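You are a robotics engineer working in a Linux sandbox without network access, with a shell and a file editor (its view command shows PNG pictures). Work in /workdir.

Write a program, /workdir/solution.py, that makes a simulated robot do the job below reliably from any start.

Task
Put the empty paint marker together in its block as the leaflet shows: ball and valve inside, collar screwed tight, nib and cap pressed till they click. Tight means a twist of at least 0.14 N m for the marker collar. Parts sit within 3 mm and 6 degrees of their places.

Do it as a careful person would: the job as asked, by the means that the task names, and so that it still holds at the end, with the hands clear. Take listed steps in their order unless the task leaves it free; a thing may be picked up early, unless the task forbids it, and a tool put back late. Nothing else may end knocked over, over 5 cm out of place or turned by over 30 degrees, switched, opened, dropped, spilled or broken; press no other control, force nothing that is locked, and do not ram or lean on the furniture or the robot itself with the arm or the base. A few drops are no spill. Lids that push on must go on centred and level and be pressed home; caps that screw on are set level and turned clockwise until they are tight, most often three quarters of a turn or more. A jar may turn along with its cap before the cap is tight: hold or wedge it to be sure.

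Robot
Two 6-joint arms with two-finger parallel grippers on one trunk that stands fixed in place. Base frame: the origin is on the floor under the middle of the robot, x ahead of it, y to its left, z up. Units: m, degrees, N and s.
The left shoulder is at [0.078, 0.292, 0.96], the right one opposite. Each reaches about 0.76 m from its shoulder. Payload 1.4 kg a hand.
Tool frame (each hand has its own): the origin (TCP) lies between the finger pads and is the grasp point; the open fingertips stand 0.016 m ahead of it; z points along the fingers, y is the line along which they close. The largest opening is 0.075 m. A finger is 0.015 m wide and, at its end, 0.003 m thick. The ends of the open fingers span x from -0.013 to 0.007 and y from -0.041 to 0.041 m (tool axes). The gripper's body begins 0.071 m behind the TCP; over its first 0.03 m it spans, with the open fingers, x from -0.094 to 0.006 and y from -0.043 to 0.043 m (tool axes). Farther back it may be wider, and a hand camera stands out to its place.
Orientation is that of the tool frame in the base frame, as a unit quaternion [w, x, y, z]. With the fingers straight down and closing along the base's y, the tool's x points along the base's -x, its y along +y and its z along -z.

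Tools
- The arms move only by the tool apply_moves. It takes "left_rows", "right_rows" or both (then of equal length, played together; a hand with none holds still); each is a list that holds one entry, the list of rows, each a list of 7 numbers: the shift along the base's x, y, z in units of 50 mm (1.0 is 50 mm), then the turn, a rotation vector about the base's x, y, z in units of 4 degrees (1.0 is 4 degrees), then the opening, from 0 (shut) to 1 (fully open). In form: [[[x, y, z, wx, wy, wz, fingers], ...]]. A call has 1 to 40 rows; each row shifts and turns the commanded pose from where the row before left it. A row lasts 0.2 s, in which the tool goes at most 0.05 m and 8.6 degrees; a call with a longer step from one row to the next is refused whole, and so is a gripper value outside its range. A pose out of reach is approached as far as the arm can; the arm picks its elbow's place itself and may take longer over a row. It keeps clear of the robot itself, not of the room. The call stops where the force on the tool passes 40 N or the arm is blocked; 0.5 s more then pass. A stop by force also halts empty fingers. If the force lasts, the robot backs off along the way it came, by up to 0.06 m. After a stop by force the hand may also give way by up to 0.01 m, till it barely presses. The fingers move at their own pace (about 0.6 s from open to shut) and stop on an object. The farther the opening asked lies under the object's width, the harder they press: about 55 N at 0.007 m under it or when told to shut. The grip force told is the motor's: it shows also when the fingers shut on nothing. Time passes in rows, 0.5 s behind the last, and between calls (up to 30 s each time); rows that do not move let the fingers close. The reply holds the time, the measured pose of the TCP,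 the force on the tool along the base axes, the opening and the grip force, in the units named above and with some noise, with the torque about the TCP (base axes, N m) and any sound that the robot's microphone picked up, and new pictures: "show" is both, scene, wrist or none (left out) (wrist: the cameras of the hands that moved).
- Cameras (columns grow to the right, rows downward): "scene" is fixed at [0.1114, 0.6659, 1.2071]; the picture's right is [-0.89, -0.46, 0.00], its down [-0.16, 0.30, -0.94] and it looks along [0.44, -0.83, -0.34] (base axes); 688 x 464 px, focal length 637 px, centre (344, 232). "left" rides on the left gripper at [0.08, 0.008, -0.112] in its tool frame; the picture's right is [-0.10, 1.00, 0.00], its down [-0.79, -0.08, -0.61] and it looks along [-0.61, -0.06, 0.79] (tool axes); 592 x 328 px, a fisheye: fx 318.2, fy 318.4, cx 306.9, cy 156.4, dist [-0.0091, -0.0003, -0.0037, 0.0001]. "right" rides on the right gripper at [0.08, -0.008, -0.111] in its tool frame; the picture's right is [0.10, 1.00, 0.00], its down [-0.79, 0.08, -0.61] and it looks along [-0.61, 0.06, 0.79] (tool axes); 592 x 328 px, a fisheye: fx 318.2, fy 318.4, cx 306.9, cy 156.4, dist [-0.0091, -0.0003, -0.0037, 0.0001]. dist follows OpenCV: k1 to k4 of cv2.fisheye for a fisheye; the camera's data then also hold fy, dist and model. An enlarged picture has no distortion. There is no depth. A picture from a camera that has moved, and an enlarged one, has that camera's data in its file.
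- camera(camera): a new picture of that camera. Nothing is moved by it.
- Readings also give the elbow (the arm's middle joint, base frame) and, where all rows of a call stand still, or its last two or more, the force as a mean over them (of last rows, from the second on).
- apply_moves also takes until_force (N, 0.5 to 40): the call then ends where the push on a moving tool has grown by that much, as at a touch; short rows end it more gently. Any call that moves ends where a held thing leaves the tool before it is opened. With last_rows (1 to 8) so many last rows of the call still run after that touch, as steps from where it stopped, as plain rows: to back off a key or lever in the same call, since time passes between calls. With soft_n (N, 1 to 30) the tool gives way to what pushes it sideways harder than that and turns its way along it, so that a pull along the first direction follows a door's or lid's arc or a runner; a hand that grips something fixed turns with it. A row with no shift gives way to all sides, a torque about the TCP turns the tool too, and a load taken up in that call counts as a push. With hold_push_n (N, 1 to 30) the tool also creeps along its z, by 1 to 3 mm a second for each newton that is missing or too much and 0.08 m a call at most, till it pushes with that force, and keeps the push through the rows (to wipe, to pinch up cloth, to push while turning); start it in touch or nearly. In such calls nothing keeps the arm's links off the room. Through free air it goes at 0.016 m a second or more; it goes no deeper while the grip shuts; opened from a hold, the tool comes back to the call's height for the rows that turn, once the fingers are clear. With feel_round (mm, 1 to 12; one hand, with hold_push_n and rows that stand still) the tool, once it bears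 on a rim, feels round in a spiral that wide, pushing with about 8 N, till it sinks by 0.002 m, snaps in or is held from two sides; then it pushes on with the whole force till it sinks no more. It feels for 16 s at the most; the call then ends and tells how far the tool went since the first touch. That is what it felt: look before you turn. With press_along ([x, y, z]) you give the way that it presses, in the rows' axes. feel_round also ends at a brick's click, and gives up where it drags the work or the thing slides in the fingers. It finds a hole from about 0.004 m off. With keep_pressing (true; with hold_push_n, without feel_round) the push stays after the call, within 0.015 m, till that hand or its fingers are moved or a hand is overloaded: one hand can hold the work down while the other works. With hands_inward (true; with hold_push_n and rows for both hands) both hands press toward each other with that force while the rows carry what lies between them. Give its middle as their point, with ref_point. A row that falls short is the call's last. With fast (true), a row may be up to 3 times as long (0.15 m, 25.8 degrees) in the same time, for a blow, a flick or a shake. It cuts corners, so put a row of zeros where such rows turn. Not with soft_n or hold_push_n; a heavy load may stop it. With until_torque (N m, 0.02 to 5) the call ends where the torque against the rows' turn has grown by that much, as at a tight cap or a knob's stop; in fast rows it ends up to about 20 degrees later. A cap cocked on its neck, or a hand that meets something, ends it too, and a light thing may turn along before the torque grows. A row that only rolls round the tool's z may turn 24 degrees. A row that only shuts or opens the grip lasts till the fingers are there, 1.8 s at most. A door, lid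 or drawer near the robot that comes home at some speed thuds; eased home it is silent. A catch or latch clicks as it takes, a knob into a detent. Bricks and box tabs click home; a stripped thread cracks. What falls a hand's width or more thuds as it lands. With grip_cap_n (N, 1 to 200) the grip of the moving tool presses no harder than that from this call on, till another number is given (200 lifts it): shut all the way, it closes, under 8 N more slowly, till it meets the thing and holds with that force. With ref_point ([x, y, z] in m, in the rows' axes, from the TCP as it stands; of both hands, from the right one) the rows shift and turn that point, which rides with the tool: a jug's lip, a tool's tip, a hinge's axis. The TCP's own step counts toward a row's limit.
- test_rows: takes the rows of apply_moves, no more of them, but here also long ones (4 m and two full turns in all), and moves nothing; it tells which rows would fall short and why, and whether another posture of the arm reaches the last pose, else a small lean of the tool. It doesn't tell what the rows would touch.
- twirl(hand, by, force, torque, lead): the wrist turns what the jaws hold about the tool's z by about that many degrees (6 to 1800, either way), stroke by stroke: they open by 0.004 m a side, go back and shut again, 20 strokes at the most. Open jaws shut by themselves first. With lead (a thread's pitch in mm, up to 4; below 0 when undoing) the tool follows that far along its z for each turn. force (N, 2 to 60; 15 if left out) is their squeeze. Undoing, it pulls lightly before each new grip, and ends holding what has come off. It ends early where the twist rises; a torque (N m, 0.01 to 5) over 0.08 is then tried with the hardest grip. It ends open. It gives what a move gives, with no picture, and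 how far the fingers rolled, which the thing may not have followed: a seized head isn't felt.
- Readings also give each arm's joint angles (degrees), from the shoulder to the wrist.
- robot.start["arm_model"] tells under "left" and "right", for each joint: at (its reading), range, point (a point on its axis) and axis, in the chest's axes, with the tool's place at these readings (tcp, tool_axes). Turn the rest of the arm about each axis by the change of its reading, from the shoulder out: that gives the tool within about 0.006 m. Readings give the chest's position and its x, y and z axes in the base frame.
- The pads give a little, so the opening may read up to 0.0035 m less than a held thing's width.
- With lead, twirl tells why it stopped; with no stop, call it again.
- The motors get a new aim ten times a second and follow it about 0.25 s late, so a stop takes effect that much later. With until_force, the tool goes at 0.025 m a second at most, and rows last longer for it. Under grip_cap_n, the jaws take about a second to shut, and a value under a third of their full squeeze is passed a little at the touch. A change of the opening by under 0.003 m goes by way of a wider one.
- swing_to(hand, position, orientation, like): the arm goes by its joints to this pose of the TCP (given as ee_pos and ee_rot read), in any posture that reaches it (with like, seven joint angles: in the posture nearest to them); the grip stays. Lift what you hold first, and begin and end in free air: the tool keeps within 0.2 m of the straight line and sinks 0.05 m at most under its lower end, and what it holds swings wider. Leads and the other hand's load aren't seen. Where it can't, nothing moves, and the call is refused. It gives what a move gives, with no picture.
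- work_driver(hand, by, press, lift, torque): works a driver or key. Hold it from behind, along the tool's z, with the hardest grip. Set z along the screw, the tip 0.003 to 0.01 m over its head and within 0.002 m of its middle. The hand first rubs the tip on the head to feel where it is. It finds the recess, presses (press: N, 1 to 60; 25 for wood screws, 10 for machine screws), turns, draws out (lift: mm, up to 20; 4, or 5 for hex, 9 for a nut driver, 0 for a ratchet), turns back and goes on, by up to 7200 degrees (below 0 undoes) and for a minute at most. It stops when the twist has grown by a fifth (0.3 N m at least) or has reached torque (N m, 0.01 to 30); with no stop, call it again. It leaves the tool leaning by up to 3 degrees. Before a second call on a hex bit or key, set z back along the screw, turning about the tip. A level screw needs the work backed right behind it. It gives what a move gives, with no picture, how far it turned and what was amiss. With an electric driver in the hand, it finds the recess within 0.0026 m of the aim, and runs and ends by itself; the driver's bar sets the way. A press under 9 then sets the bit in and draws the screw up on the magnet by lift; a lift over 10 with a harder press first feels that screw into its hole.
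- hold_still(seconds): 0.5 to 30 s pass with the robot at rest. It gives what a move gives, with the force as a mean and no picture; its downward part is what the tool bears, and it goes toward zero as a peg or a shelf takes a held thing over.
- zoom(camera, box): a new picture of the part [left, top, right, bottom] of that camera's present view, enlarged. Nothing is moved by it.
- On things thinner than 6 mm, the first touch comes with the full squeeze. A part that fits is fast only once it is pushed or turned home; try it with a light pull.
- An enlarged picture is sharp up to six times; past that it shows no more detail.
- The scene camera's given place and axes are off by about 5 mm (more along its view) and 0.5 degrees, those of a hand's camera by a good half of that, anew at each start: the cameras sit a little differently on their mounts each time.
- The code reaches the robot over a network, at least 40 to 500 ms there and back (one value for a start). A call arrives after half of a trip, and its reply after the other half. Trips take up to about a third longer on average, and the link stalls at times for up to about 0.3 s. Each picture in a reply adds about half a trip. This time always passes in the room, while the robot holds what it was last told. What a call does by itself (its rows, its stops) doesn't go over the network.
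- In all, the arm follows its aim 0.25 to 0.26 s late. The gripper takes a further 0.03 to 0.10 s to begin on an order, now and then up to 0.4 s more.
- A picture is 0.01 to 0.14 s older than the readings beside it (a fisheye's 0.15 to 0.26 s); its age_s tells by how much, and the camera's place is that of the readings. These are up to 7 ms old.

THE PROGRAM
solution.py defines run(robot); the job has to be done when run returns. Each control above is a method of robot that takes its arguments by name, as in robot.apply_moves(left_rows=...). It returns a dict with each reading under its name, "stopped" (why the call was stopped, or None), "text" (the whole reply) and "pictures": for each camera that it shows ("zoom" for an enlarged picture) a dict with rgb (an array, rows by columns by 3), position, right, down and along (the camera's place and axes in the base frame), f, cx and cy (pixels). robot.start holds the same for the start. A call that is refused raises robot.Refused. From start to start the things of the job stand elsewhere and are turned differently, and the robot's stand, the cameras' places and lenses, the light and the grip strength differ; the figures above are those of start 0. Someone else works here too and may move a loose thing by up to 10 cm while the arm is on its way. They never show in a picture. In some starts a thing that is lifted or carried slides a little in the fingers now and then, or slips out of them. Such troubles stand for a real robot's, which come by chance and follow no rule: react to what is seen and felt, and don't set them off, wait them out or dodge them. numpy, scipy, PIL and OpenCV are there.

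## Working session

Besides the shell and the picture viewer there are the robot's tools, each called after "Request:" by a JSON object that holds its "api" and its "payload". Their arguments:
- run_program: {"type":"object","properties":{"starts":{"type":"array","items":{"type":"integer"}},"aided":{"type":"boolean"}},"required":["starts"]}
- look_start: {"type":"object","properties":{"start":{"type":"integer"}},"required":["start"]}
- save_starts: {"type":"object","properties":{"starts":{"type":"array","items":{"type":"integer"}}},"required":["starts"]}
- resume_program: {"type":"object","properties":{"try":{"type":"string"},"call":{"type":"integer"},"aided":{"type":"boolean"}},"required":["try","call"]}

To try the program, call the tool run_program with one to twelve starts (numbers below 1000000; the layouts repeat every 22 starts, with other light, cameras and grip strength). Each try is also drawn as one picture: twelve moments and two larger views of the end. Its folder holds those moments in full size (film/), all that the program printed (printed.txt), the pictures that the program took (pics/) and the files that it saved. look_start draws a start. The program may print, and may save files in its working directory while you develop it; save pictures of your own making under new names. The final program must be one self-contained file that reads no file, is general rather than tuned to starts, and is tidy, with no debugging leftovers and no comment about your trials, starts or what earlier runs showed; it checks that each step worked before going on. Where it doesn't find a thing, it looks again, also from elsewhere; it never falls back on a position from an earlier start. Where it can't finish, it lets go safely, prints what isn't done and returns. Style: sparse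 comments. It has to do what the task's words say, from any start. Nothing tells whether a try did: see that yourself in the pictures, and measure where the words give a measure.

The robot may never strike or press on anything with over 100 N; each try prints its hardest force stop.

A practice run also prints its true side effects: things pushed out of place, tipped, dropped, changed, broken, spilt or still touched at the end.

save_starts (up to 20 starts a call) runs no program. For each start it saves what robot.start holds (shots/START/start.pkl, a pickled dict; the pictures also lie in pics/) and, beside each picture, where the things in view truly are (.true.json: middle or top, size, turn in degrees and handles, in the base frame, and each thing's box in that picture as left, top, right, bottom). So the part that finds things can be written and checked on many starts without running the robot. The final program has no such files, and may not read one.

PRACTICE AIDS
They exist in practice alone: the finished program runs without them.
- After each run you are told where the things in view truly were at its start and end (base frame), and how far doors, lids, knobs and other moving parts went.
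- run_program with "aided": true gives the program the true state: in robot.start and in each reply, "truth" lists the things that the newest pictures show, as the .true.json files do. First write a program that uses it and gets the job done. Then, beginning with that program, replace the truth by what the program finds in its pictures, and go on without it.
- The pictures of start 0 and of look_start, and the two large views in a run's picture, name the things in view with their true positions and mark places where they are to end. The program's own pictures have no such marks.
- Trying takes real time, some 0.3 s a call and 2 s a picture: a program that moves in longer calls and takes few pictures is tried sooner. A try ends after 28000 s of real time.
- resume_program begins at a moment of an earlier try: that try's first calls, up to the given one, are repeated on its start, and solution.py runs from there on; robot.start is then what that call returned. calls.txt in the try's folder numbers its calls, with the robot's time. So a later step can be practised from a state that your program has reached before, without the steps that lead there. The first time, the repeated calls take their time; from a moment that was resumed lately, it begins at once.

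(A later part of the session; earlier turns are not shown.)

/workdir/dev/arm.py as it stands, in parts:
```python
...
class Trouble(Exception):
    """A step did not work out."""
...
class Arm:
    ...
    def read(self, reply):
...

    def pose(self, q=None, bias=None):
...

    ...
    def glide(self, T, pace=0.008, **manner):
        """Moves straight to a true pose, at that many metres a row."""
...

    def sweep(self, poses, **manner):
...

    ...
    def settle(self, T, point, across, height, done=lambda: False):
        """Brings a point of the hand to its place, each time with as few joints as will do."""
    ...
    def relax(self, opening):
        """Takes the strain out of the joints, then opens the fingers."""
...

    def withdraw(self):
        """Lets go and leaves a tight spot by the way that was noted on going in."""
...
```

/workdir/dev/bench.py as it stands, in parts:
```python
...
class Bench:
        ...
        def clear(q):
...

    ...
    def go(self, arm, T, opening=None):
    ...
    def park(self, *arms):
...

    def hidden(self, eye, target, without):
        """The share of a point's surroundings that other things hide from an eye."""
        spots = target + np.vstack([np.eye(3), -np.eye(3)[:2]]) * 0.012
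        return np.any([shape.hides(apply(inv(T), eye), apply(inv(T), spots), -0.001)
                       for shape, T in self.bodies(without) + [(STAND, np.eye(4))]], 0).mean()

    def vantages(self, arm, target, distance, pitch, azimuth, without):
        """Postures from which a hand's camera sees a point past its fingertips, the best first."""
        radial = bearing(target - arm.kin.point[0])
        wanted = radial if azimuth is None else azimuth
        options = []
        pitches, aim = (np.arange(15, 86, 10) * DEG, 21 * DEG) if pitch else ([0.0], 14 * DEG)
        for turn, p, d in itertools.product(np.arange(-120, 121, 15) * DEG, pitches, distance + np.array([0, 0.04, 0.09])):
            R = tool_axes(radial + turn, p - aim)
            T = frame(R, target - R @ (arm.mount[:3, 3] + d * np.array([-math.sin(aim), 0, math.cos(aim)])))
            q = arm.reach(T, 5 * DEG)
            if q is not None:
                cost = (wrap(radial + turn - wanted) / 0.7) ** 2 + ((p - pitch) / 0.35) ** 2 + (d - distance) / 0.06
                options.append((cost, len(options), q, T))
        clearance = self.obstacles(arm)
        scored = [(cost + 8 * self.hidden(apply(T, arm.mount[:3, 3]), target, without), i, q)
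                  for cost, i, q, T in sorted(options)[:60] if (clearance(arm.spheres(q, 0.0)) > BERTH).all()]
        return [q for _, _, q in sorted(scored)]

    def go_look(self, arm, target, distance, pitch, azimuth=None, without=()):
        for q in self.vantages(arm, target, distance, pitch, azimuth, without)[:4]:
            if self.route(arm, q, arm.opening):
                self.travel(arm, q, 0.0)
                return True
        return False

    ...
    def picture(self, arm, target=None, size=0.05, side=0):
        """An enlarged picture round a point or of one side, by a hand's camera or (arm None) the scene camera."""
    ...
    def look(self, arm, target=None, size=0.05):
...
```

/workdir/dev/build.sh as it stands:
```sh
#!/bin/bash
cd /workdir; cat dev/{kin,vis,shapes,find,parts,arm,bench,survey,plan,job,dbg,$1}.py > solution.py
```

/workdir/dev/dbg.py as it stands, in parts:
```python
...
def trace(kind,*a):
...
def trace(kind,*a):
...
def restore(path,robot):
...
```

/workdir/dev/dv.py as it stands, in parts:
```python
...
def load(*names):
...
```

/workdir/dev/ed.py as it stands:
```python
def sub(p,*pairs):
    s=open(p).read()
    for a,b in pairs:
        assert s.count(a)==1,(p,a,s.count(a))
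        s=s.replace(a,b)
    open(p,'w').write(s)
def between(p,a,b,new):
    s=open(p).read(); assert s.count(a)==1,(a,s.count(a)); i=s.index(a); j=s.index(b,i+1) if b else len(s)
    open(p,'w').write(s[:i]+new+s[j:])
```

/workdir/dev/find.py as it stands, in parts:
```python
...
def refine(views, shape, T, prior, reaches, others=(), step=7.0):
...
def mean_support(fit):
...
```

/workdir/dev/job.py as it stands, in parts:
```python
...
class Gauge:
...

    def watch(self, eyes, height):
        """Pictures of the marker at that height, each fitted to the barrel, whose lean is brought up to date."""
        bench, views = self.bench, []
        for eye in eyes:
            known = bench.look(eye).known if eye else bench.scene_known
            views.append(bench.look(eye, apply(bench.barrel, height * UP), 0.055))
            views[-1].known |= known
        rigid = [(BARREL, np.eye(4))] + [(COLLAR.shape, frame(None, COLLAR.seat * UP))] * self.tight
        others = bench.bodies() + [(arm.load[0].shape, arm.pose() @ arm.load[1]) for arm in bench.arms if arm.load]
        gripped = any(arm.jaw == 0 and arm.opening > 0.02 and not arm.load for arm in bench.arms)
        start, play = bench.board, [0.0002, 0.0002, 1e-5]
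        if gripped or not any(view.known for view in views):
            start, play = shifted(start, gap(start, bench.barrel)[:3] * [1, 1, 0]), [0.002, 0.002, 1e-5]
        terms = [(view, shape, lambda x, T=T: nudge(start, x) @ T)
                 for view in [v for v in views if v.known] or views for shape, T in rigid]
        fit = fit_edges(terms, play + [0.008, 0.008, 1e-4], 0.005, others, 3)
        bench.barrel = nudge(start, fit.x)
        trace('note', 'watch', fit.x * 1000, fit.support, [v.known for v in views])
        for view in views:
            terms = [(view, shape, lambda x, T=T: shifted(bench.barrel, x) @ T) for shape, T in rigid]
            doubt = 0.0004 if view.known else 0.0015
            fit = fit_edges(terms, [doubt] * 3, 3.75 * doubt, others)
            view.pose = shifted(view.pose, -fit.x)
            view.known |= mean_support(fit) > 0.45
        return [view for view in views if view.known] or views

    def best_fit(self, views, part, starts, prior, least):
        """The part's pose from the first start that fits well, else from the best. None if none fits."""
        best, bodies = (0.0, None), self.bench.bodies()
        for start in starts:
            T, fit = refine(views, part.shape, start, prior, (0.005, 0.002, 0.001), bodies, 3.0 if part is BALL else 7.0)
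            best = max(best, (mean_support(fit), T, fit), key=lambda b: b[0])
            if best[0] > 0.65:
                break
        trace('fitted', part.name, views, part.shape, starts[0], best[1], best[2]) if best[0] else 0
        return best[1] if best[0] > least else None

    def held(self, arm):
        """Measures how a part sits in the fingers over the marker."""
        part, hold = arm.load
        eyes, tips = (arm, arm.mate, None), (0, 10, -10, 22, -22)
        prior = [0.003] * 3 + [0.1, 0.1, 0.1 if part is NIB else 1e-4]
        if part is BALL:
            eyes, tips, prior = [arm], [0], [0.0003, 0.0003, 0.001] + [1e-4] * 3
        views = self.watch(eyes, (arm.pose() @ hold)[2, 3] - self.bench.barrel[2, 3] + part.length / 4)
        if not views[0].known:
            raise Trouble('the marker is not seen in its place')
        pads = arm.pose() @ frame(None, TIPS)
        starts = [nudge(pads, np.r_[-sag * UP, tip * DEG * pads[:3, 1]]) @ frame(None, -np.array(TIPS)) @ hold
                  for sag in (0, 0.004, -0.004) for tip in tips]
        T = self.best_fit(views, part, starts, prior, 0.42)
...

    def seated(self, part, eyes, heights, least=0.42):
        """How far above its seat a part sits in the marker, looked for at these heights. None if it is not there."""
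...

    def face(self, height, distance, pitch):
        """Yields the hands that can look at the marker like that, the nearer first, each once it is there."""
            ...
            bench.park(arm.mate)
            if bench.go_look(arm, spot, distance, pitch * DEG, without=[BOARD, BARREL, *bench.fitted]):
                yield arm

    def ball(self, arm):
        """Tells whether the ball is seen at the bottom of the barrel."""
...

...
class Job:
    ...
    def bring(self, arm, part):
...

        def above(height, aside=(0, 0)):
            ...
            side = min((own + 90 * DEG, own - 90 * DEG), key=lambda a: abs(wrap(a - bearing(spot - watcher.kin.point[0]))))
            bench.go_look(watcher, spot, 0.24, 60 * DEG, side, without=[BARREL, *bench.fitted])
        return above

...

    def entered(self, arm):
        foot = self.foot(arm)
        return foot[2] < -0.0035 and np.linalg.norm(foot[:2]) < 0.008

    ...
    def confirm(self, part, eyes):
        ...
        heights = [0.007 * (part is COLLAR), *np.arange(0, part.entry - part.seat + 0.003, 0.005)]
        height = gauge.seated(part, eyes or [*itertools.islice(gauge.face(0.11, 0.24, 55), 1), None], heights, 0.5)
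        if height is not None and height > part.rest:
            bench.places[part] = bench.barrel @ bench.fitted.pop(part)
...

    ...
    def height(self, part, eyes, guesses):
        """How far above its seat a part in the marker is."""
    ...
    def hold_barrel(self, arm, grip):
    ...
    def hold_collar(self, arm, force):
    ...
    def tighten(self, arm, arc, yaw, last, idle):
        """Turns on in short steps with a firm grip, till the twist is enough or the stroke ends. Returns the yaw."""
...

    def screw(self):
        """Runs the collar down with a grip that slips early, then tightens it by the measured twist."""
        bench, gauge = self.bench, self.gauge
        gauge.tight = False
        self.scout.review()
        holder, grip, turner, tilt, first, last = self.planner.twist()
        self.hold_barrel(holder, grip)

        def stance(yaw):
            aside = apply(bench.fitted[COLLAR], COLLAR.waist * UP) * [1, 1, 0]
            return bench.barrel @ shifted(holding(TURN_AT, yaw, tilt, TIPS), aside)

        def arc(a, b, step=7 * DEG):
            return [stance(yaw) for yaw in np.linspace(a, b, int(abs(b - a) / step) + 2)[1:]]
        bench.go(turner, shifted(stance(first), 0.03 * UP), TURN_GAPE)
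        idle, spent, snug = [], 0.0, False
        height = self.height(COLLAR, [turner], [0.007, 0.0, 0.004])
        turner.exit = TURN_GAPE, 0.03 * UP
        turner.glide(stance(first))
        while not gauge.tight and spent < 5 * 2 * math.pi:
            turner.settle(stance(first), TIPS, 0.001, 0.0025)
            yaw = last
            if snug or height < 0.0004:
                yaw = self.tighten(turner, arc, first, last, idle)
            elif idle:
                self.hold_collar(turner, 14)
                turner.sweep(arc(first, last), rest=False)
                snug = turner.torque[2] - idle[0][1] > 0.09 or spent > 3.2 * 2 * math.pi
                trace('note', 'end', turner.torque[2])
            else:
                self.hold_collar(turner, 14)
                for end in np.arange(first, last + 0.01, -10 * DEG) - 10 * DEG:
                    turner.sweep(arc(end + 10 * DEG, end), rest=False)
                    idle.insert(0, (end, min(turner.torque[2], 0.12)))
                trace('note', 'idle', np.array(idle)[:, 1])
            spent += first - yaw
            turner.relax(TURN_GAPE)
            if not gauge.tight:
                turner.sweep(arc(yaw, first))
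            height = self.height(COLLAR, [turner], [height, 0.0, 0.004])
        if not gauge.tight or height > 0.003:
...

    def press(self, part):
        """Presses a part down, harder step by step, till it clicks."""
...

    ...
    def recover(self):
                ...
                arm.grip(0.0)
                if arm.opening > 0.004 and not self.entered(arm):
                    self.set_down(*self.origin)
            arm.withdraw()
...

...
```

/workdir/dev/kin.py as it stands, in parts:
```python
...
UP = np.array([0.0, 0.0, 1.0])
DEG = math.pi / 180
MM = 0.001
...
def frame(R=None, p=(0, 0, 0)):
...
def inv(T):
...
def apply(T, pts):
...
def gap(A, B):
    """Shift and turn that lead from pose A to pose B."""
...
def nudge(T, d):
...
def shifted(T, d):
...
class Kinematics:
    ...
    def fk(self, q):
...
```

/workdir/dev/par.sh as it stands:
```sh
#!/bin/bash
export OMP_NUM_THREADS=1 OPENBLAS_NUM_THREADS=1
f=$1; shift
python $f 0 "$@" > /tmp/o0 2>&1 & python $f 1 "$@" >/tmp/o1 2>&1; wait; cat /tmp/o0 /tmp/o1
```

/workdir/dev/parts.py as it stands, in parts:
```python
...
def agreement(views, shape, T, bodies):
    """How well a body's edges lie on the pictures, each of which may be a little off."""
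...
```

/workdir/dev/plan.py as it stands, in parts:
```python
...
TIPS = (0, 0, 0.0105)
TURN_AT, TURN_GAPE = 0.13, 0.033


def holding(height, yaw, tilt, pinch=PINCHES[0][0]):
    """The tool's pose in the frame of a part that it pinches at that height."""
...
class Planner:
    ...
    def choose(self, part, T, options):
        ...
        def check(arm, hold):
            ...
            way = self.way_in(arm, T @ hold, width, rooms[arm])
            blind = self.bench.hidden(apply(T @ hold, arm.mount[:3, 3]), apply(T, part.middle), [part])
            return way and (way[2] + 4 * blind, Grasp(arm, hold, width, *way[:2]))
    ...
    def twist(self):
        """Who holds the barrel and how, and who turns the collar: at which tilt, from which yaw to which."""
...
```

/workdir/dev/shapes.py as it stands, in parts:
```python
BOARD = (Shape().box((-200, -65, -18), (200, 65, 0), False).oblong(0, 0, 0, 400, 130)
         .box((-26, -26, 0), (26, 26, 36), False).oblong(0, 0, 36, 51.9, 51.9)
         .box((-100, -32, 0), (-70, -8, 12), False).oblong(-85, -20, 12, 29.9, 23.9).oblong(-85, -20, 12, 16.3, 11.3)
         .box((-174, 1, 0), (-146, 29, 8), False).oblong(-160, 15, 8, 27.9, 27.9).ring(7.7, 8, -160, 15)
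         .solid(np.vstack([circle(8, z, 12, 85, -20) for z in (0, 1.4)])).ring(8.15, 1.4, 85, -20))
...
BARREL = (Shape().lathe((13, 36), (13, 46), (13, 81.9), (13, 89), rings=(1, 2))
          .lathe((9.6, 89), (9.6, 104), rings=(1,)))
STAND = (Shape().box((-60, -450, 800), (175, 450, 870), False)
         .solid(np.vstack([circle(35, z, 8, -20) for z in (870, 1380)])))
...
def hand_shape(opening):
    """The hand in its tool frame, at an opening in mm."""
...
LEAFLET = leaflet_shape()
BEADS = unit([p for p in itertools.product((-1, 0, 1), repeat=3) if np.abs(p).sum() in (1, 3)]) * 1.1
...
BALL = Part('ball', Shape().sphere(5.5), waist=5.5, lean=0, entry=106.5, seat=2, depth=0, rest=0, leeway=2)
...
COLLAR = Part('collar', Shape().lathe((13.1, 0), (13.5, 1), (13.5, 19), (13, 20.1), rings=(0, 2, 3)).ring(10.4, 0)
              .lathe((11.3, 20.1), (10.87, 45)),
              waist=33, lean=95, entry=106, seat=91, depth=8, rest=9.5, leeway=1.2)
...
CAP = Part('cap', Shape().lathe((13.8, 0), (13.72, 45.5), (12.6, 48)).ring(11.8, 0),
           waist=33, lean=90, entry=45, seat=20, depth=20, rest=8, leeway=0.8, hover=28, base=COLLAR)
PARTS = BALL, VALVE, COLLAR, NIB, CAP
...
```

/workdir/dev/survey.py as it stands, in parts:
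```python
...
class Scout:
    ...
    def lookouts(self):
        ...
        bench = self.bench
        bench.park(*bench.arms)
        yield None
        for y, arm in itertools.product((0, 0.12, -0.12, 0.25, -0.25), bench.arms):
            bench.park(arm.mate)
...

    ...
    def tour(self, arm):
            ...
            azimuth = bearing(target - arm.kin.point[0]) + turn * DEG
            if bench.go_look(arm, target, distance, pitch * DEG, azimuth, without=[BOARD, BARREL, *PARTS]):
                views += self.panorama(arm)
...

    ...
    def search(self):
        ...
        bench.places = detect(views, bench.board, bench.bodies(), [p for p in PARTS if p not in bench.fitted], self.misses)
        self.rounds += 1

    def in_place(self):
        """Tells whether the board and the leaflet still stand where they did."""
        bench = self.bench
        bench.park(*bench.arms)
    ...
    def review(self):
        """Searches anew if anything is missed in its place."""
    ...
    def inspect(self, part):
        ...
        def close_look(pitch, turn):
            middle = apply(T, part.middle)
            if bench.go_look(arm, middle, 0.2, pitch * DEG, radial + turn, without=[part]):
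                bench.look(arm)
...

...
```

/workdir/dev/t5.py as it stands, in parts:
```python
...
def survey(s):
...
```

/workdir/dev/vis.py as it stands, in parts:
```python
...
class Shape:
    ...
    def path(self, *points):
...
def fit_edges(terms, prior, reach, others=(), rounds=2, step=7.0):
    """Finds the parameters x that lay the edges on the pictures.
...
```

View /workdir/dev/m1.png

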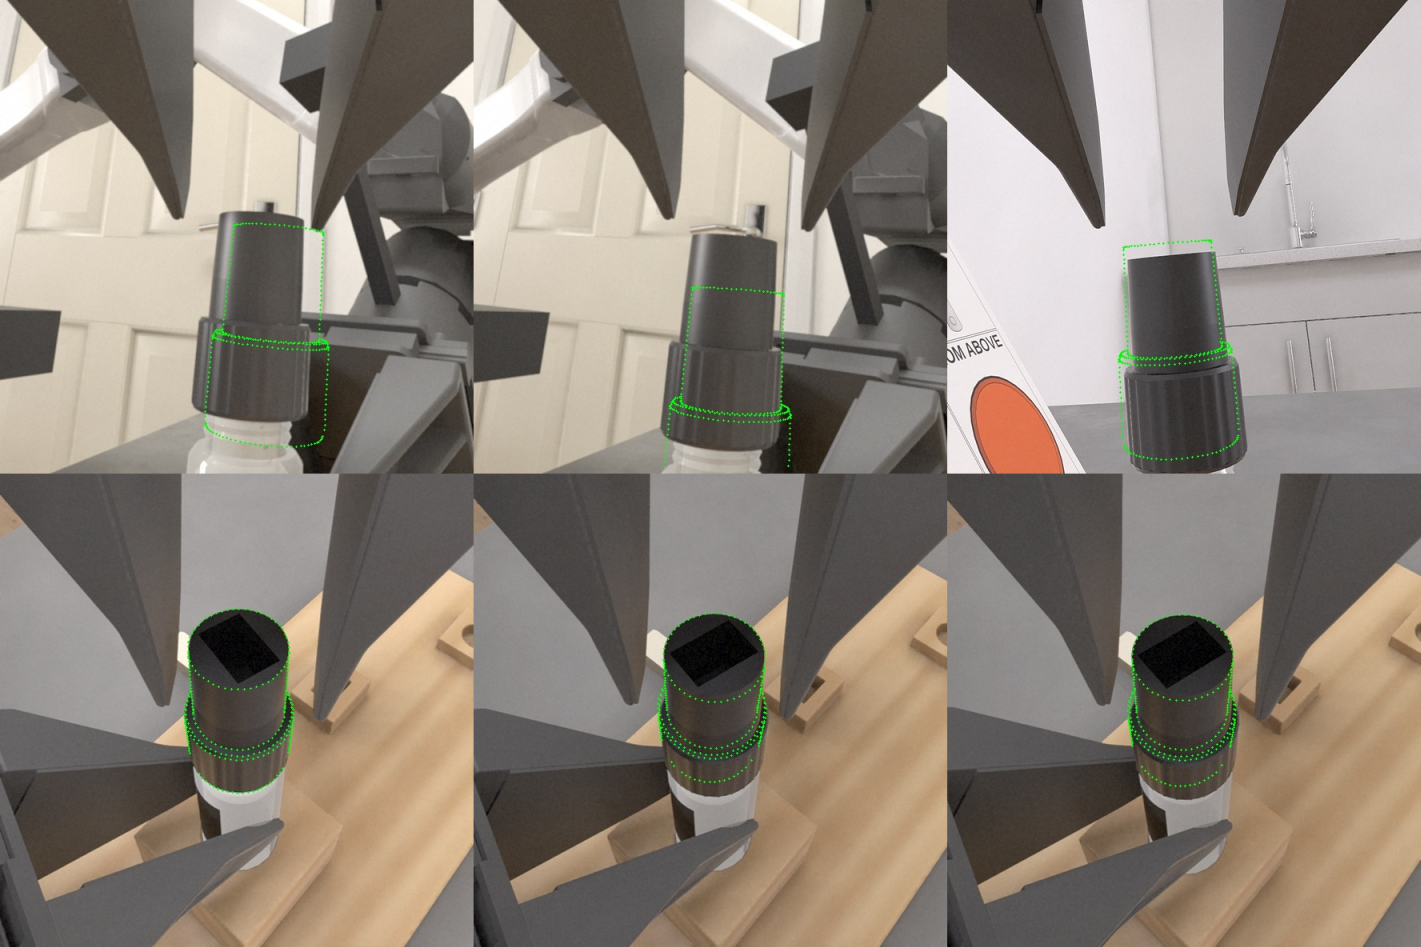

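```bash
cd /workdir && for d in runs/042_*; do echo "${d#runs/042_}: $(grep -E "^(twist -?[0-9]|seated collar|end |idle)" $d/log.txt | awk '/^twist/{printf "%.2f ",$2} /^seated/{printf "[%.1f] ",$3} /^end/{printf "e%.2f ",$2}' | sed 's/0\././g' | tail -c 420)"; done
```

```text
start111: [7.3] [7.0] [6.2] e.09 [5.5] e.11 [4.8] e.02 [3.9] e.04 [3.3] e.06 [2.9] e.04 [2.3] e.06 [1.1] e.03 [.3] .04 .01 .00 -.00 .04 -.04 -.02 .03 .01 -.01 .02 .04 .00 .10 [4.5] e.17 [-.4] .39 [.3] 
start115: [7.3] [7.4] [6.7] e.07 [6.0] e.05 [5.6] e.05 [5.0] e.06 [4.7] e.08 [4.3] e.03 [3.6] e.06 [3.7] e.08 [2.6] e.04 [1.8] e.05 [.8] e.08 [1.3] [-1.0] .16 .17 .23 .16 .17 .27 .27 .34 [-.4] 
start29: [7.3] [6.7] [6.8] e.01 [6.8] e.06 [6.5] e.06 [6.3] e.12 [5.8] e.08 [5.8] e.04 [5.7] e.02 [5.4] e.08 [6.8] e.07 [7.1] e.02 [8.0] e.05 [5.9] e.03 [5.6] e.08 [5.9] e.00 [6.3] e.06 [4.6] e.04 [4.7] e.01 [6.2] e.07 [3.9] e.03 [4.9] e.04 [5.6] e.04 [6.9] e.04 [4.3] e.05 [2.0] e.03 [2.0] e.08 [2.9] e.07 [1.4] e.06 [1.3] e.08 [2.0] e.19 [.5] .22 .21 .21 .30 [.1] 
start43: [7.0] [8.2] [7.6] e.03 [7.0] e.06 [6.2] e.02 [5.6] e.10 [4.9] e.04 [4.2] e.03 [3.5] e.08 [2.7] e.05 [2.1] e.06 [1.6] e.06 [.9] e.18 [.4] .20 .23 .20 .20 .26 [.3] 
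start45: [7.3] [7.2] [5.8] e.06 [5.4] e.07 [4.4] e.07 [3.8] e.06 [3.0] e.01 [2.1] e.05 [1.5] e.06 [.8] e.05 [.0] -.01 .03 -.01 .04 .03 -.01 .02 -.04 -.02 -.02 -.00 -.01 .03 .10 [-.3] .15 .15 .22 .24 .20 .35 [-.4] 
start48: 
start51: [7.3] [7.2] [7.1] e.06 [11.1] e.08 [6.3] e.08 [6.5] e.06 [5.9] e.11 [4.9] e.07 [5.2] e.07 [5.1] e.07 [4.2] e.08 [4.6] e.06 [3.6] e.07 [3.9] e.10 [3.0] e.09 [3.2] e.04 [2.9] e.07 [2.8] e.06 [1.9] e.09 [2.0] e.06 [1.8] e.08 [1.4] e.07 [.6] e.10 [.4] -.01 -.02 -.02 -.01 .00 .02 .02 [.4] e.17 [.3] .20 .19 .15 .32 [-.0] 
start60: [7.5] [9.5] [12.3] e.10 [1.6] e.06 [7.5] e.09 [7.5] e.09 [7.0] e.09 [5.3] e.06 [5.3] e.07 [4.6] e.09 [4.0] e.18 [1.5] .12 .14 .15 .22 .42 [.1] 
start61: [7.3] [7.1] [7.0] [8.7] [5.2] e.08 [5.1] e.07 [6.5] e.07 [6.0] e.07 [8.8] e.08 [5.1] e.05 [3.9] e.05 [6.4] e.04 [3.3] e.09 [1.9] e.21 [-1.1] .23 .23 .26 .41 [.1] 
start63: [7.0] [6.9] [8.2] e.06 [6.9] e.08 [5.9] e.03 [5.2] e.03 [4.3] e.05 [3.9] e.05 [2.8] e.03 [2.2] e.05 [1.5] e.03 [.7] e.24 [.6] .36 [.2] 
start64: [7.2] [9.0] [7.2] e.06 [6.0] e.09 [5.3] e.04 [4.9] e.10 [4.4] e.11 [3.5] e.05 [2.5] e.02 [2.0] e.01 [1.2] e.07 [.5] e.22 [.2] .45 [.2] 
start76: [7.2] [7.2] [6.4] e.06 [6.3] e.06 [5.3] e.10 [4.8] e.08 [4.5] e.04 [3.1] e.05 [2.9] e.04 [2.2] e.07 [1.2] e.20 [.6] .23 .24 .28 .24 .32 [.8] 
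```

```bash
cd /workdir && ls runs/042_start29/pics | sed -n 1,8p; ls runs/042_start29/pics/*.png | wc -l; grep -c "zoom\|camera" runs/042_start29/calls.txt; cat runs/042_start29/pics/$(ls runs/042_start29/pics | grep json | sed -n 10p); echo; cat > dev/replay.py <<'E'
import json,re
class Tape:
    """Feeds the recorded pictures and joint readings of a run to a restored job."""
    def __init__(s,d,ck):
        s.d='/workdir/runs/'+d; s.calls=[l.split()[-1] for l in open(s.d+'/calls.txt') if l[0].isdigit()]
        P=sorted(glob.glob(s.d+'/pics/*.png'),key=lambda f:int(f.split('/')[-1].split('_')[0]))
        k=[i for i,c in enumerate(s.calls) if c in('zoom','camera')]; s.pic=dict(zip(k,P[len(P)-len(k):]))
        s.sent=dict(zip([i for i,c in enumerate(s.calls) if c=='apply_moves'],pickle.load(open(s.d+'/sent.pkl','rb'))))
        s.job=restore(f'{s.d}/ck_{ck}.pkl',s); s.arms={a.name:a for a in s.job.bench.arms}
        s.end=min([int(l.split()[2]) for l in open(s.d+'/log.txt') if l.startswith('CHECKP') and int(l.split()[2])>s.n]+[len(s.calls)])
    def next(s):
        while s.n<s.end and s.n not in s.pic:
            if s.n in s.sent: s.arms[s.sent[s.n][0]].q=s.sent[s.n][1]; s.moved=s.arms[s.sent[s.n][0]]
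            s.n+=1
        if s.n>=s.end: return 'end'
        j=json.load(open(s.pic[s.n][:-3]+'json'))
        for a in s.arms.values():
            if math.dist(apply(a.kin.fk(a.q),a.mount[:3,3]),j['position'])<.03: return a
    def zoom(s,camera,box):
        s.next(); f=s.pic[s.n]; s.n+=1; j=json.load(open(f[:-3]+'json')); j['rgb']=cv2.imread(f)[...,::-1].copy()
        j.setdefault('f',j.get('focal_px',j.get('fx'))); return dict(pictures=dict(zoom=j))
E
cat > dev/t23.py <<'E'
exec(open('/workdir/dev/t5.py').read()); exec(open('/workdir/dev/replay.py').read())
L=[]
dv.trace=lambda k,*a: L.append((k,*a))
for s in [29,51,60,61,111,115,43,64,63,76,45][int(sys.argv[1])::2]:
    t=Tape(f'042_start{s}','2scr1'); J=t.job; b=J.bench; holder=None; h=.007; out=[]
    while (e:=t.next())!='end':
        if e is None: t.n+=1; continue
        holder=holder or e
        if e is holder: e.opening=.042; b.look(e); e.opening=.025; e.jaw=0; continue
        e.opening=TURN_GAPE; L.clear()
        try: h=J.height(COLLAR,[e],[h,0,.004])
        except Trouble: out.append('X'); break
        f=[l for l in L if l[0]=='fitted'][-1]; top=apply(inv(b.board)@f[5],.04*UP)*1000
        out.append(f'{h*1000:.1f}({top[0]:.1f},{top[1]:.1f};{f[6].support[0]*100:.0f})')
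    print(s,' '.join(out))
E
dev/par.sh dev/t23.py
```

```text
000_left.json
000_left.png
000_right.json
000_right.png
000_scene.json
000_scene.png
004_scene.json
004_scene.png
343
340
{"position": [0.323, 0.1045, 1.053], "right": [0.6632, 0.7475, 0.0386], "down": [0.3314, -0.3395, 0.8803], "along": [0.6712, -0.571, -0.4729], "f": 457.1, "cx": 320.3, "cy": 278.5, "age_s": 0.227}
29 6.7(0.7,0.2;75) 6.9(2.2,1.9;84) 6.8(4.2,2.2;84) 6.5(6.3,4.3;83) 6.3(6.8,4.8;83) 5.8(6.1,5.4;82) 5.8(8.0,6.8;85) 4.0(5.2,5.4;45) 5.3(11.2,6.5;82) 8.1(7.4,6.6;79) 8.9(6.7,3.3;83) X
60 9.5(-2.2,-0.5;81) 6.4(-4.9,6.1;77) 5.6(-6.3,7.6;77) 5.0(-4.3,4.5;78) 6.3(-4.5,9.1;54) 4.0(-3.6,5.5;75) 4.3(-4.8,9.7;54) 3.0(-4.0,5.3;77) 1.2(-4.7,9.3;81) 2.1(-4.6,11.5;55) -0.4(-6.2,6.7;77) -0.4(-4.5,5.1;81)
111 7.0(-0.8,0.2;89) 6.2(-1.8,1.6;90) 5.4(-2.0,1.9;90) 4.8(-1.9,1.6;89) 3.9(-1.5,1.2;89) 3.3(-1.6,1.6;88) 2.9(-0.9,1.2;89) 2.3(-1.3,0.5;89) 1.1(-1.1,2.1;87) 0.3(-0.9,1.7;86) -0.5(-0.5,3.8;88) -0.4(-1.5,1.3;88) -0.2(-2.2,3.1;84)
43 8.2(0.1,0.6;86) 7.5(0.4,0.5;85) 7.0(0.5,0.3;86) 6.2(0.5,0.2;86) 5.6(0.7,0.0;88) 4.9(0.7,0.1;87) 4.2(0.9,0.2;87) 3.5(0.6,0.3;87) 2.7(0.6,0.3;87) 2.1(0.5,0.1;88) 1.6(0.5,-0.1;88) 0.8(0.6,0.0;88) 0.4(0.5,0.1;88) 0.5(0.5,-0.3;88)
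63 7.0(-0.6,0.6;86) 8.3(0.0,-1.3;86) 7.0(-0.4,-0.4;86) 5.9(-0.2,-1.1;88) 5.2(-0.2,-0.9;88) 4.3(-0.5,-0.7;87) 4.0(-0.4,-1.5;87) 2.8(-0.7,-1.0;88) 2.2(-0.7,-1.0;88) 1.5(-0.7,-0.9;88) 0.6(-0.8,-0.9;87) 0.6(-1.0,-0.9;87) 0.0(-1.9,0.2;86)
45 7.2(-1.4,2.8;87) 5.8(-1.7,3.2;85) 5.4(-0.9,2.5;85) 4.4(-0.7,2.7;85) 3.8(-0.2,2.4;85) 3.0(-0.7,2.6;87) 2.1(-0.8,2.9;86) 1.5(-0.9,3.0;86) 0.8(-1.2,3.0;86) 0.0(-0.5,2.5;84) -0.3(-0.5,1.7;86) -1.2(-1.1,4.0;83)
51 7.2(-0.1,0.9;81) 7.1(0.6,-0.0;85) 11.0(-0.6,-0.4;82) 6.3(-1.6,1.4;80) 6.5(-1.0,1.2;81) 5.9(0.9,0.6;80) 4.9(0.5,0.7;80) 5.2(0.1,1.2;81) 5.1(0.3,1.8;80) 4.2(0.2,1.9;81) 4.6(0.9,1.4;82) 3.6(-0.2,1.6;81) 3.3(1.3,1.5;80) 3.0(0.9,1.8;81) 3.3(1.4,1.6;82) 3.0(1.3,2.4;83) 2.7(0.8,2.9;83) 1.9(1.1,1.6;83) 2.0(0.9,2.0;82) 1.8(0.5,3.1;83) 1.4(1.2,2.4;83) 0.6(-0.1,2.6;82) 0.3(1.1,1.8;83) 0.4(0.7,1.1;82) 0.2(0.0,2.8;82) 0.2(1.5,4.3;83)
61 X
115 7.1(-0.3,0.1;83) 6.3(-0.4,-0.5;84) 6.0(-0.5,-0.8;83) 5.6(-0.5,-0.8;84) 5.0(-0.4,-0.9;83) 4.7(-0.4,-1.0;84) 4.3(-0.3,-1.1;85) 3.6(-0.1,-0.8;47) 1.5(-1.2,-2.2;48) 1.9(-0.5,-1.3;49) 1.9(-0.2,-0.9;84) 0.1(-1.3,-2.0;48) 1.7(0.5,-0.8;86)
64 9.0(0.0,-0.3;89) 7.2(-0.6,1.3;87) 6.2(-0.0,1.1;87) 5.4(-0.6,2.1;86) 4.9(-0.6,1.6;88) 4.3(-0.8,1.4;89) 3.4(-0.7,1.7;88) 2.6(-0.4,1.4;89) 2.0(-0.5,1.8;88) 1.2(-0.4,1.8;88) 0.5(-0.6,1.4;90) 0.3(-0.5,1.9;88) 0.8(-0.8,2.6;88)
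76 7.2(-0.1,-1.0;85) 6.8(-0.3,-1.2;81) 6.2(-0.4,-1.2;82) 5.3(-0.8,-1.2;80) 4.7(-0.7,-1.5;81) 4.4(-0.4,-1.4;83) 3.1(-0.6,-1.6;82) 2.8(-0.3,-1.5;82) 1.4(-0.3,-1.7;82) 0.4(0.4,-1.4;83) 0.5(0.8,-1.2;83) 1.8(1.3,-0.7;85)
```

```bash
cd /workdir && cat > dev/t24.py <<'E'
exec(open('/workdir/dev/t5.py').read()); exec(open('/workdir/dev/replay.py').read())
L=[]
dv.trace=lambda k,*a: L.append((k,*a))
for s in [29,51,60,111,115,43,64,63,76,45][int(sys.argv[1])::2]:
  for mode in (0,1):
    t=Tape(f'042_start{s}','2scr1'); J=t.job; b=J.bench; holder=None; h=b.fitted[COLLAR][2,3]; out=[]; B=b.barrel; first=True
    while (e:=t.next())!='end':
        if e is None: t.n+=1; continue
        holder=holder or e
        if e is holder: e.opening=.042; b.look(e); e.opening=.025; e.jaw=0; continue
        e.opening=TURN_GAPE; L.clear()
        if first: b.look(e)
        else: t.n+=1
        v=b.picture(e); best=(0,)
        for reaches in ((.0015,.001),(.005,.002,.001),(.01,.003,.001)):
            B1,h1=B,h
            for r in reaches:
                piv=frame(None,.11*UP); pl=lambda x: nudge(B1@piv,x[:6])@inv(piv)
                terms=[(v,COLLAR.shape,lambda x: pl(x)@frame(None,(h1+x[6])*UP))]+[(v,BARREL,pl)]*mode
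                fit=fit_edges(terms,[.003,.003,.003 if first else 1e-5,.01,.01,1e-4,1e-5 if first else .001],r,[(BOARD,b.board)])
                B1,h1=pl(fit.x),h1+fit.x[6]
            best=max(best,(mean_support(fit),B1,h1,fit),key=lambda z:z[0])
            if best[0]>.75: break
        _,B,h,fit=best; first=False
        top=apply(inv(b.board)@B,.13*UP)*1000
        out.append(f'{h*1000-91:.1f}'+(f'({top[0]:.0f},{top[1]:.0f};{best[0]*100:.0f})' if best[0]<.72 or len(out)%6==0 else ''))
    print(s,mode,' '.join(out))
E
dev/par.sh dev/t24.py
```

```text
29 0 7.3(1,0;71) 7.7 7.7 7.6 7.2 6.5 6.8(6,5;81) 8.7 6.3 7.7 8.7 7.5 8.5(7,7;81) 9.3 7.3 6.5 5.6 6.1 5.7(5,7;77) 6.8 6.6 6.9 8.4 6.9 4.5(8,8;79) 2.7 2.9 2.4 1.8 4.6 2.7(8,9;76) 2.9
29 1 7.3(1,0;71) 7.8 7.6(2,1;71) 7.5(3,2;70) 7.1(5,4;70) 6.5(6,5;71) 6.7(6,5;71) 8.6(8,7;72) 6.2(9,7;69) 7.6(8,7;68) 8.7(7,7;71) 7.4(7,6;69) 8.5(7,7;73) 9.2(6,7;68) 7.3(8,7;71) 6.5(6,6;70) 5.6 6.1(6,7;69) 5.7(5,7;68) 6.8(7,7;71) 6.6(6,7;69) 6.8(6,6;69) 8.3(5,6;68) 6.8(7,7;68) 4.5(8,8;72) 2.7(9,8;69) 2.9(9,8;69) 2.3(9,9;69) 1.8(9,9;68) 4.5(9,9;69) 2.7(8,9;69) 2.9(9,9;64)
60 0 7.5(-3,0;78) 6.6 6.3 4.7 5.2 4.0(-3,-1;72) 3.5(-3,-0;72) 2.6 2.2 2.0 -0.1 -1.1
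60 1 7.5(-3,0;76) 6.6 6.3(-3,0;70) 4.7 5.2(-3,-0;69) 3.9 3.3(-3,1;70) 2.4 2.1(-3,-0;71) 2.0(-3,0;70) -0.2 -1.2(-5,1;71)
115 0 7.3(-0,1;80) 7.5 6.6 6.3 5.7 5.1 4.8(-1,-1;81) 4.2 4.0 3.1 2.4 2.2 1.7(0,-1;82)
115 1 7.3(-0,1;80) 7.5 6.6 6.3 5.6 5.1 4.7(-1,-1;79) 4.2 4.0 3.0 2.4 2.2 1.6(0,-1;80)
64 0 7.2(0,-0;85) 6.5 5.5 4.9 4.3 3.6 2.7(-2,0;84) 2.0 1.3 0.5 -0.2 -0.1 -0.5(-1,2;85)
64 1 7.2(0,-0;85) 6.5 5.6 4.9 4.3 3.6 2.7(-2,0;85) 2.0 1.3 0.5 -0.1 -0.1 -0.4(-2,2;83)
76 0 7.2(-0,-1;81) 7.1 6.3 5.3 4.9 4.3 3.3(-1,-2;79) 2.9 2.4 0.9 0.6 1.9
76 1 7.2(-0,-1;80) 7.0 6.3 5.5 4.9 4.2 3.3(-1,-2;77) 2.8 2.2 0.8 0.5 1.8
51 0 7.3(-0,1;77) 8.1 7.4 7.2(-1,2;71) 6.8 6.0 6.2(1,1;74) 5.4 5.2 5.0 4.9(1,2;70) 4.8 4.2(2,2;68) 4.1(1,2;69) 3.5(2,2;69) 3.2(1,2;70) 3.0(1,3;70) 2.7(1,2;71) 2.1(1,2;74) 2.0(0,3;70) 1.3(1,2;72) 1.3 1.2(1,2;71) 0.7(1,2;70) 0.9(-0,3;72) 1.0(1,4;68)
51 1 7.3(-0,1;77) 8.1 7.3 7.2(-1,1;69) 6.7(-1,1;70) 5.6 6.2(1,1;70) 5.1 5.1(0,2;69) 5.0(0,2;69) 4.8(1,2;71) 4.6(0,2;71) 4.1(2,2;70) 4.0(1,2;70) 3.4(2,2;70) 3.1 2.9(1,3;71) 2.7 2.2(1,2;72) 1.9(0,3;72) 1.6 1.4(-0,3;71) 1.1(1,2;72) 0.7(1,2;71) 0.3(-0,3;73) 0.4(1,4;72)
111 0 7.3(-1,0;86) 6.7 6.1 5.0 4.2 3.7 2.6(-1,1;85) 2.0 1.4 0.7 1.3 -0.3 0.0(-3,2;81)
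111 1 7.3(-1,0;86) 6.6 6.0 5.0 4.2 3.6 2.7(-1,1;86) 2.0 1.3 0.6 1.3 -0.3 -0.2(-3,3;82)
43 0 7.0(1,0;82) 6.8 6.2 5.5 5.0 4.3 3.9(1,1;83) 3.0 2.1 1.7 1.3 0.2 -0.2(0,1;84) 0.3
43 1 7.0(1,0;84) 6.8 6.2 5.4 4.9 4.2 3.8(1,1;84) 2.9 2.2 1.7 1.2 0.3 -0.2(0,1;85) 0.1
63 0 7.0(-0,-1;83) 6.3 5.6 5.1 4.3 3.4 3.0(-1,-2;83) 2.1 1.5 0.8 -0.1 0.1 -0.8(-3,0;82)
63 1 7.0(-0,-1;82) 6.3 5.6 5.1 4.3 3.5 2.9(-1,-2;84) 2.1 1.5 0.8 -0.1 -0.1 -0.6(-3,-1;81)
45 0 7.3(-1,3;83) 6.4 5.5 4.8 4.2 3.6 2.8(-2,2;82) 2.1 1.4 0.5 -0.1 -0.6
45 1 7.3(-1,3;83) 6.5 5.6 4.9 4.2 3.6 2.8(-2,2;83) 2.1 1.4 0.6 -0.1 -0.4
```

```bash
cd /workdir && cat > /tmp/p.py <<'E'
import sys; sys.path.insert(0,'/workdir/dev')
from ed import *
J='/workdir/dev/job.py'
between(J,'    def watch(self, eyes, height):','    def held(self, arm):','''    def watch(self, eyes, height):
        """Pictures of the marker at that height, each fitted to the barrel, whose lean is brought up to date."""
        bench, views = self.bench, []
        for eye in eyes:
            known = bench.look(eye).known if eye else bench.scene_known
            views.append(bench.look(eye, apply(bench.barrel, height * UP), 0.055))
            views[-1].known |= known
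        rigid = [(BARREL, np.eye(4))] + [(COLLAR.shape, frame(None, COLLAR.seat * UP))] * self.tight
        others = bench.bodies() + [(arm.load[0].shape, arm.pose() @ arm.load[1]) for arm in bench.arms if arm.load]
        placed = [view for view in views if view.known]
        start, play = bench.board, [0.0002, 0.0002, 1e-5]
        if not placed:
            start, play = shifted(start, gap(start, bench.barrel)[:3] * [1, 1, 0]), [0.002, 0.002, 1e-5]
        terms = [(view, shape, lambda x, T=T: nudge(start, x) @ T) for view in placed or views for shape, T in rigid]
        fit = fit_edges(terms, play + [0.008, 0.008, 1e-4], 0.005, others, 3)
        bench.barrel = nudge(start, fit.x)
        trace('note', 'watch', fit.x * 1000, fit.support, [v.known for v in views])
        for view in views:
            terms = [(view, shape, lambda x, T=T: shifted(bench.barrel, x) @ T) for shape, T in rigid]
            doubt = 0.0004 if view.known else 0.0015
            fit = fit_edges(terms, [doubt] * 3, 3.75 * doubt, others)
            view.pose = shifted(view.pose, -fit.x)
            trace('note', 'unplaced', mean_support(fit), fit.counts, fit.x * 1000) if not view.known else 0
            view.known |= mean_support(fit) > 0.65 and fit.counts.sum() > 80 if placed else mean_support(fit) > 0.45
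        return [view for view in views if view.known] or views

    def best_fit(self, views, part, starts, prior, least):
        """The part's pose from the first start that fits well, else from the best. None if none fits."""
        best, bodies = (0.0, None), self.bench.bodies()
        for i, start in enumerate([starts[0], *starts]):
            reaches = (0.005, 0.002, 0.001) if i else (0.0015, 0.001)
            T, fit = refine(views, part.shape, start, prior, reaches, bodies, 3.0 if part is BALL else 7.0)
            best = max(best, (mean_support(fit), T, fit), key=lambda b: b[0])
            if i and best[0] > 0.65:
                break
        trace('fitted', part.name, views, part.shape, starts[0], best[1], best[2]) if best[0] else 0
        return best[1] if best[0] > least else None

''')
sub(J,('''    def face(self, height, distance, pitch):''','''    def follow_collar(self, arm, turned):
        """Follows the marker by its collar as the turning hand sees it. Returns how far the collar has yet to sink."""
        bench = self.bench
        before = bench.barrel @ bench.fitted[COLLAR]
        view = bench.picture(arm, apply(before, COLLAR.middle), 0.055)
        starts = [shifted(before, d) for d in (np.zeros(3), *BEADS * 0.005)]
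        T = self.best_fit([view], COLLAR, starts, [0.003, 0.003, 0.001 if turned else 0.003, 0.01, 0.01, 1e-4], 0.5)
        if T is None:
            raise Trouble('the collar is not seen by the turning hand')
        height = bench.fitted[COLLAR][2, 3] + turned * gap(before, T)[2]
        bench.fitted[COLLAR] = frame(None, height * UP)
        bench.barrel = T @ frame(None, -height * UP)
        trace('note', 'followed', (height - COLLAR.seat) * 1000, gap(bench.board, T) * 1000)
        return height - COLLAR.seat

    def face(self, height, distance, pitch):'''))
sub(J,('''            bench.go_look(watcher, spot, 0.24, 60 * DEG, side, without=[BARREL, *bench.fitted])
''','''            hands = [(hand_shape(round(arm.opening / MM)), shifted(above(0), -drop * UP)) for drop in (0.01, 0.025)]
            bench.go_look(watcher, spot, 0.24, 60 * DEG, side, bench.bodies([BARREL, *bench.fitted]) + hands)
'''),
('bench.go_look(arm, spot, distance, pitch * DEG, without=[BOARD, BARREL, *bench.fitted])','bench.go_look(arm, spot, distance, pitch * DEG, None, bench.bodies([BOARD, BARREL, *bench.fitted]))'),
('''        height = gauge.seated(part, eyes or [*itertools.islice(gauge.face(0.11, 0.24, 55), 1), None], heights, 0.5)
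''','''        height = gauge.seated(part, eyes or gauge.onlookers(), heights, 0.5)
'''),
('''    def ball(self, arm):''','''    def onlookers(self):
        return [*itertools.islice(self.face(0.11, 0.24, 55), 1), None]

    def ball(self, arm):'''),
('''    def entered(self, arm):
        foot = self.foot(arm)
        return foot[2] < -0.0035 and''','''    def entered(self, arm, depth=0.0035):
        foot = self.foot(arm)
        return foot[2] < -depth and'''),
('''                if arm.opening > 0.004 and not self.entered(arm):
''','''                # The collar and the cap may have taken hold, and would then lift the barrel out.
                inside = self.entered(arm, -0.007) if arm.load[0] in (COLLAR, CAP) else self.entered(arm)
                if arm.opening > 0.004 and not inside:
'''))
between(J,'    def screw(self):','    def press(self, part):','''    def screw(self):
        """Runs the collar down with a light grip, then tightens it by the measured twist."""
        bench, gauge = self.bench, self.gauge
        gauge.tight = False
        self.scout.review()
        holder, grip, turner, tilt, first, last = self.planner.twist()
        self.hold_barrel(holder, grip)

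        def stance(yaw):
            return bench.barrel @ holding(TURN_AT, yaw, tilt, TIPS)

        def arc(a, b, step=7 * DEG):
            return [stance(yaw) for yaw in np.linspace(a, b, int(abs(b - a) / step) + 2)[1:]]
        bench.go(turner, shifted(stance(first), 0.03 * UP), TURN_GAPE)
        bench.look(turner)
        idle, spent, left = [], 0.0, gauge.follow_collar(turner, False) / LEAD
        turner.exit = TURN_GAPE, 0.03 * UP
        turner.glide(stance(first))
        while spent < 5 * 2 * math.pi:
            turner.settle(stance(first), TIPS, 0.001, 0.0025)
            yaw = last
            if left < first - last + 50 * DEG:
                yaw = self.tighten(turner, arc, first, last, idle)
            elif idle:
                self.hold_collar(turner, 14)
                turner.sweep(arc(first, last), rest=False)
                left *= turner.torque[2] - idle[0][1] < 0.09
                trace('note', 'end', turner.torque[2])
            else:
                self.hold_collar(turner, 14)
                for end in np.arange(first, last + 0.01, -10 * DEG) - 10 * DEG:
                    turner.sweep(arc(end + 10 * DEG, end), rest=False)
                    idle.insert(0, (end, min(turner.torque[2], 0.12)))
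                trace('note', 'idle', np.array(idle)[:, 1])
            turner.relax(TURN_GAPE)
            if gauge.tight:
                break
            turner.sweep(arc(yaw, first))
            spent, left = spent + first - yaw, min(left - (first - yaw), gauge.follow_collar(turner, True) / LEAD)
        turner.withdraw()
        holder.withdraw()
        self.scout.review()
        if self.height(COLLAR, gauge.onlookers(), [0.0, 0.004, 0.008]) > 0.0012 or not gauge.tight:
            raise Trouble('the collar has not run down its thread')
        bench.fitted[COLLAR] = frame(None, COLLAR.seat * UP)

''')
sub('/workdir/dev/plan.py',('TURN_AT, TURN_GAPE = 0.13, 0.033\n','TURN_AT, TURN_GAPE = 0.13, 0.033\nLEAD = 0.0025 / (2 * math.pi)\n'),
('apply(T, part.middle), [part])','apply(T, part.middle), self.bench.bodies([part]))'))
B='/workdir/dev/bench.py'
sub(B,('''    def hidden(self, eye, target, without):
        """The share of a point's surroundings that other things hide from an eye."""''','''    def hidden(self, eye, target, bodies):
        """The share of a point's surroundings that these bodies hide from an eye."""'''),
("for shape, T in self.bodies(without) + [(STAND, np.eye(4))]], 0).mean()","for shape, T in [*bodies, (STAND, np.eye(4))]], 0).mean()"),
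("def vantages(self, arm, target, distance, pitch, azimuth, without):","def vantages(self, arm, target, distance, pitch, azimuth, bodies):"),
("sees a point past its fingertips, the best first","sees a point past its fingertips and the bodies, the best first"),
("target, without), i, q)","target, bodies), i, q)"),("sorted(options)[:60]","sorted(options)[:100]"),
("azimuth=None, without=()):","azimuth=None, bodies=()):"),("pitch, azimuth, without)[:4]","pitch, azimuth, bodies)[:4]"))
S='/workdir/dev/survey.py'
sub(S,("azimuth, without=[BOARD, BARREL, *PARTS])","azimuth, [(LEAFLET, bench.leaflet)])"),("radial + turn, without=[part])","radial + turn, bench.bodies([part]))"),
('''        self.rounds += 1
''','''        self.rounds += 1
        trace('note', 'barrel', agreement(views, BARREL, bench.barrel, bench.bodies()))
        if agreement(views, BARREL, bench.barrel, bench.bodies()) < 0.35:
            raise Trouble('the barrel is not seen in its block')
'''),
('''        bench.park(*bench.arms)
        if bench.scene_known and self.usual''','''        bench.park(*bench.arms)
        bench.barrel = bench.board.copy()
        if bench.scene_known and self.usual'''))
E
python /tmp/p.py; grep -n "without" dev/{bench,survey,plan,job}.py; dev/build.sh e15
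```

```text
dev/bench.py:47:    def bodies(self, without=()):
dev/bench.py:50:        loose = [(part.shape, T) for part, T in parts if part not in without]
dev/bench.py:51:        return [(shape, T) for shape, T in fixed + loose if T is not None and shape not in without]
dev/bench.py:53:    def obstacles(self, arm, without=(), partner=True):
dev/bench.py:56:        for shape, T in self.bodies(without) + [(STAND, np.eye(4))]:
```

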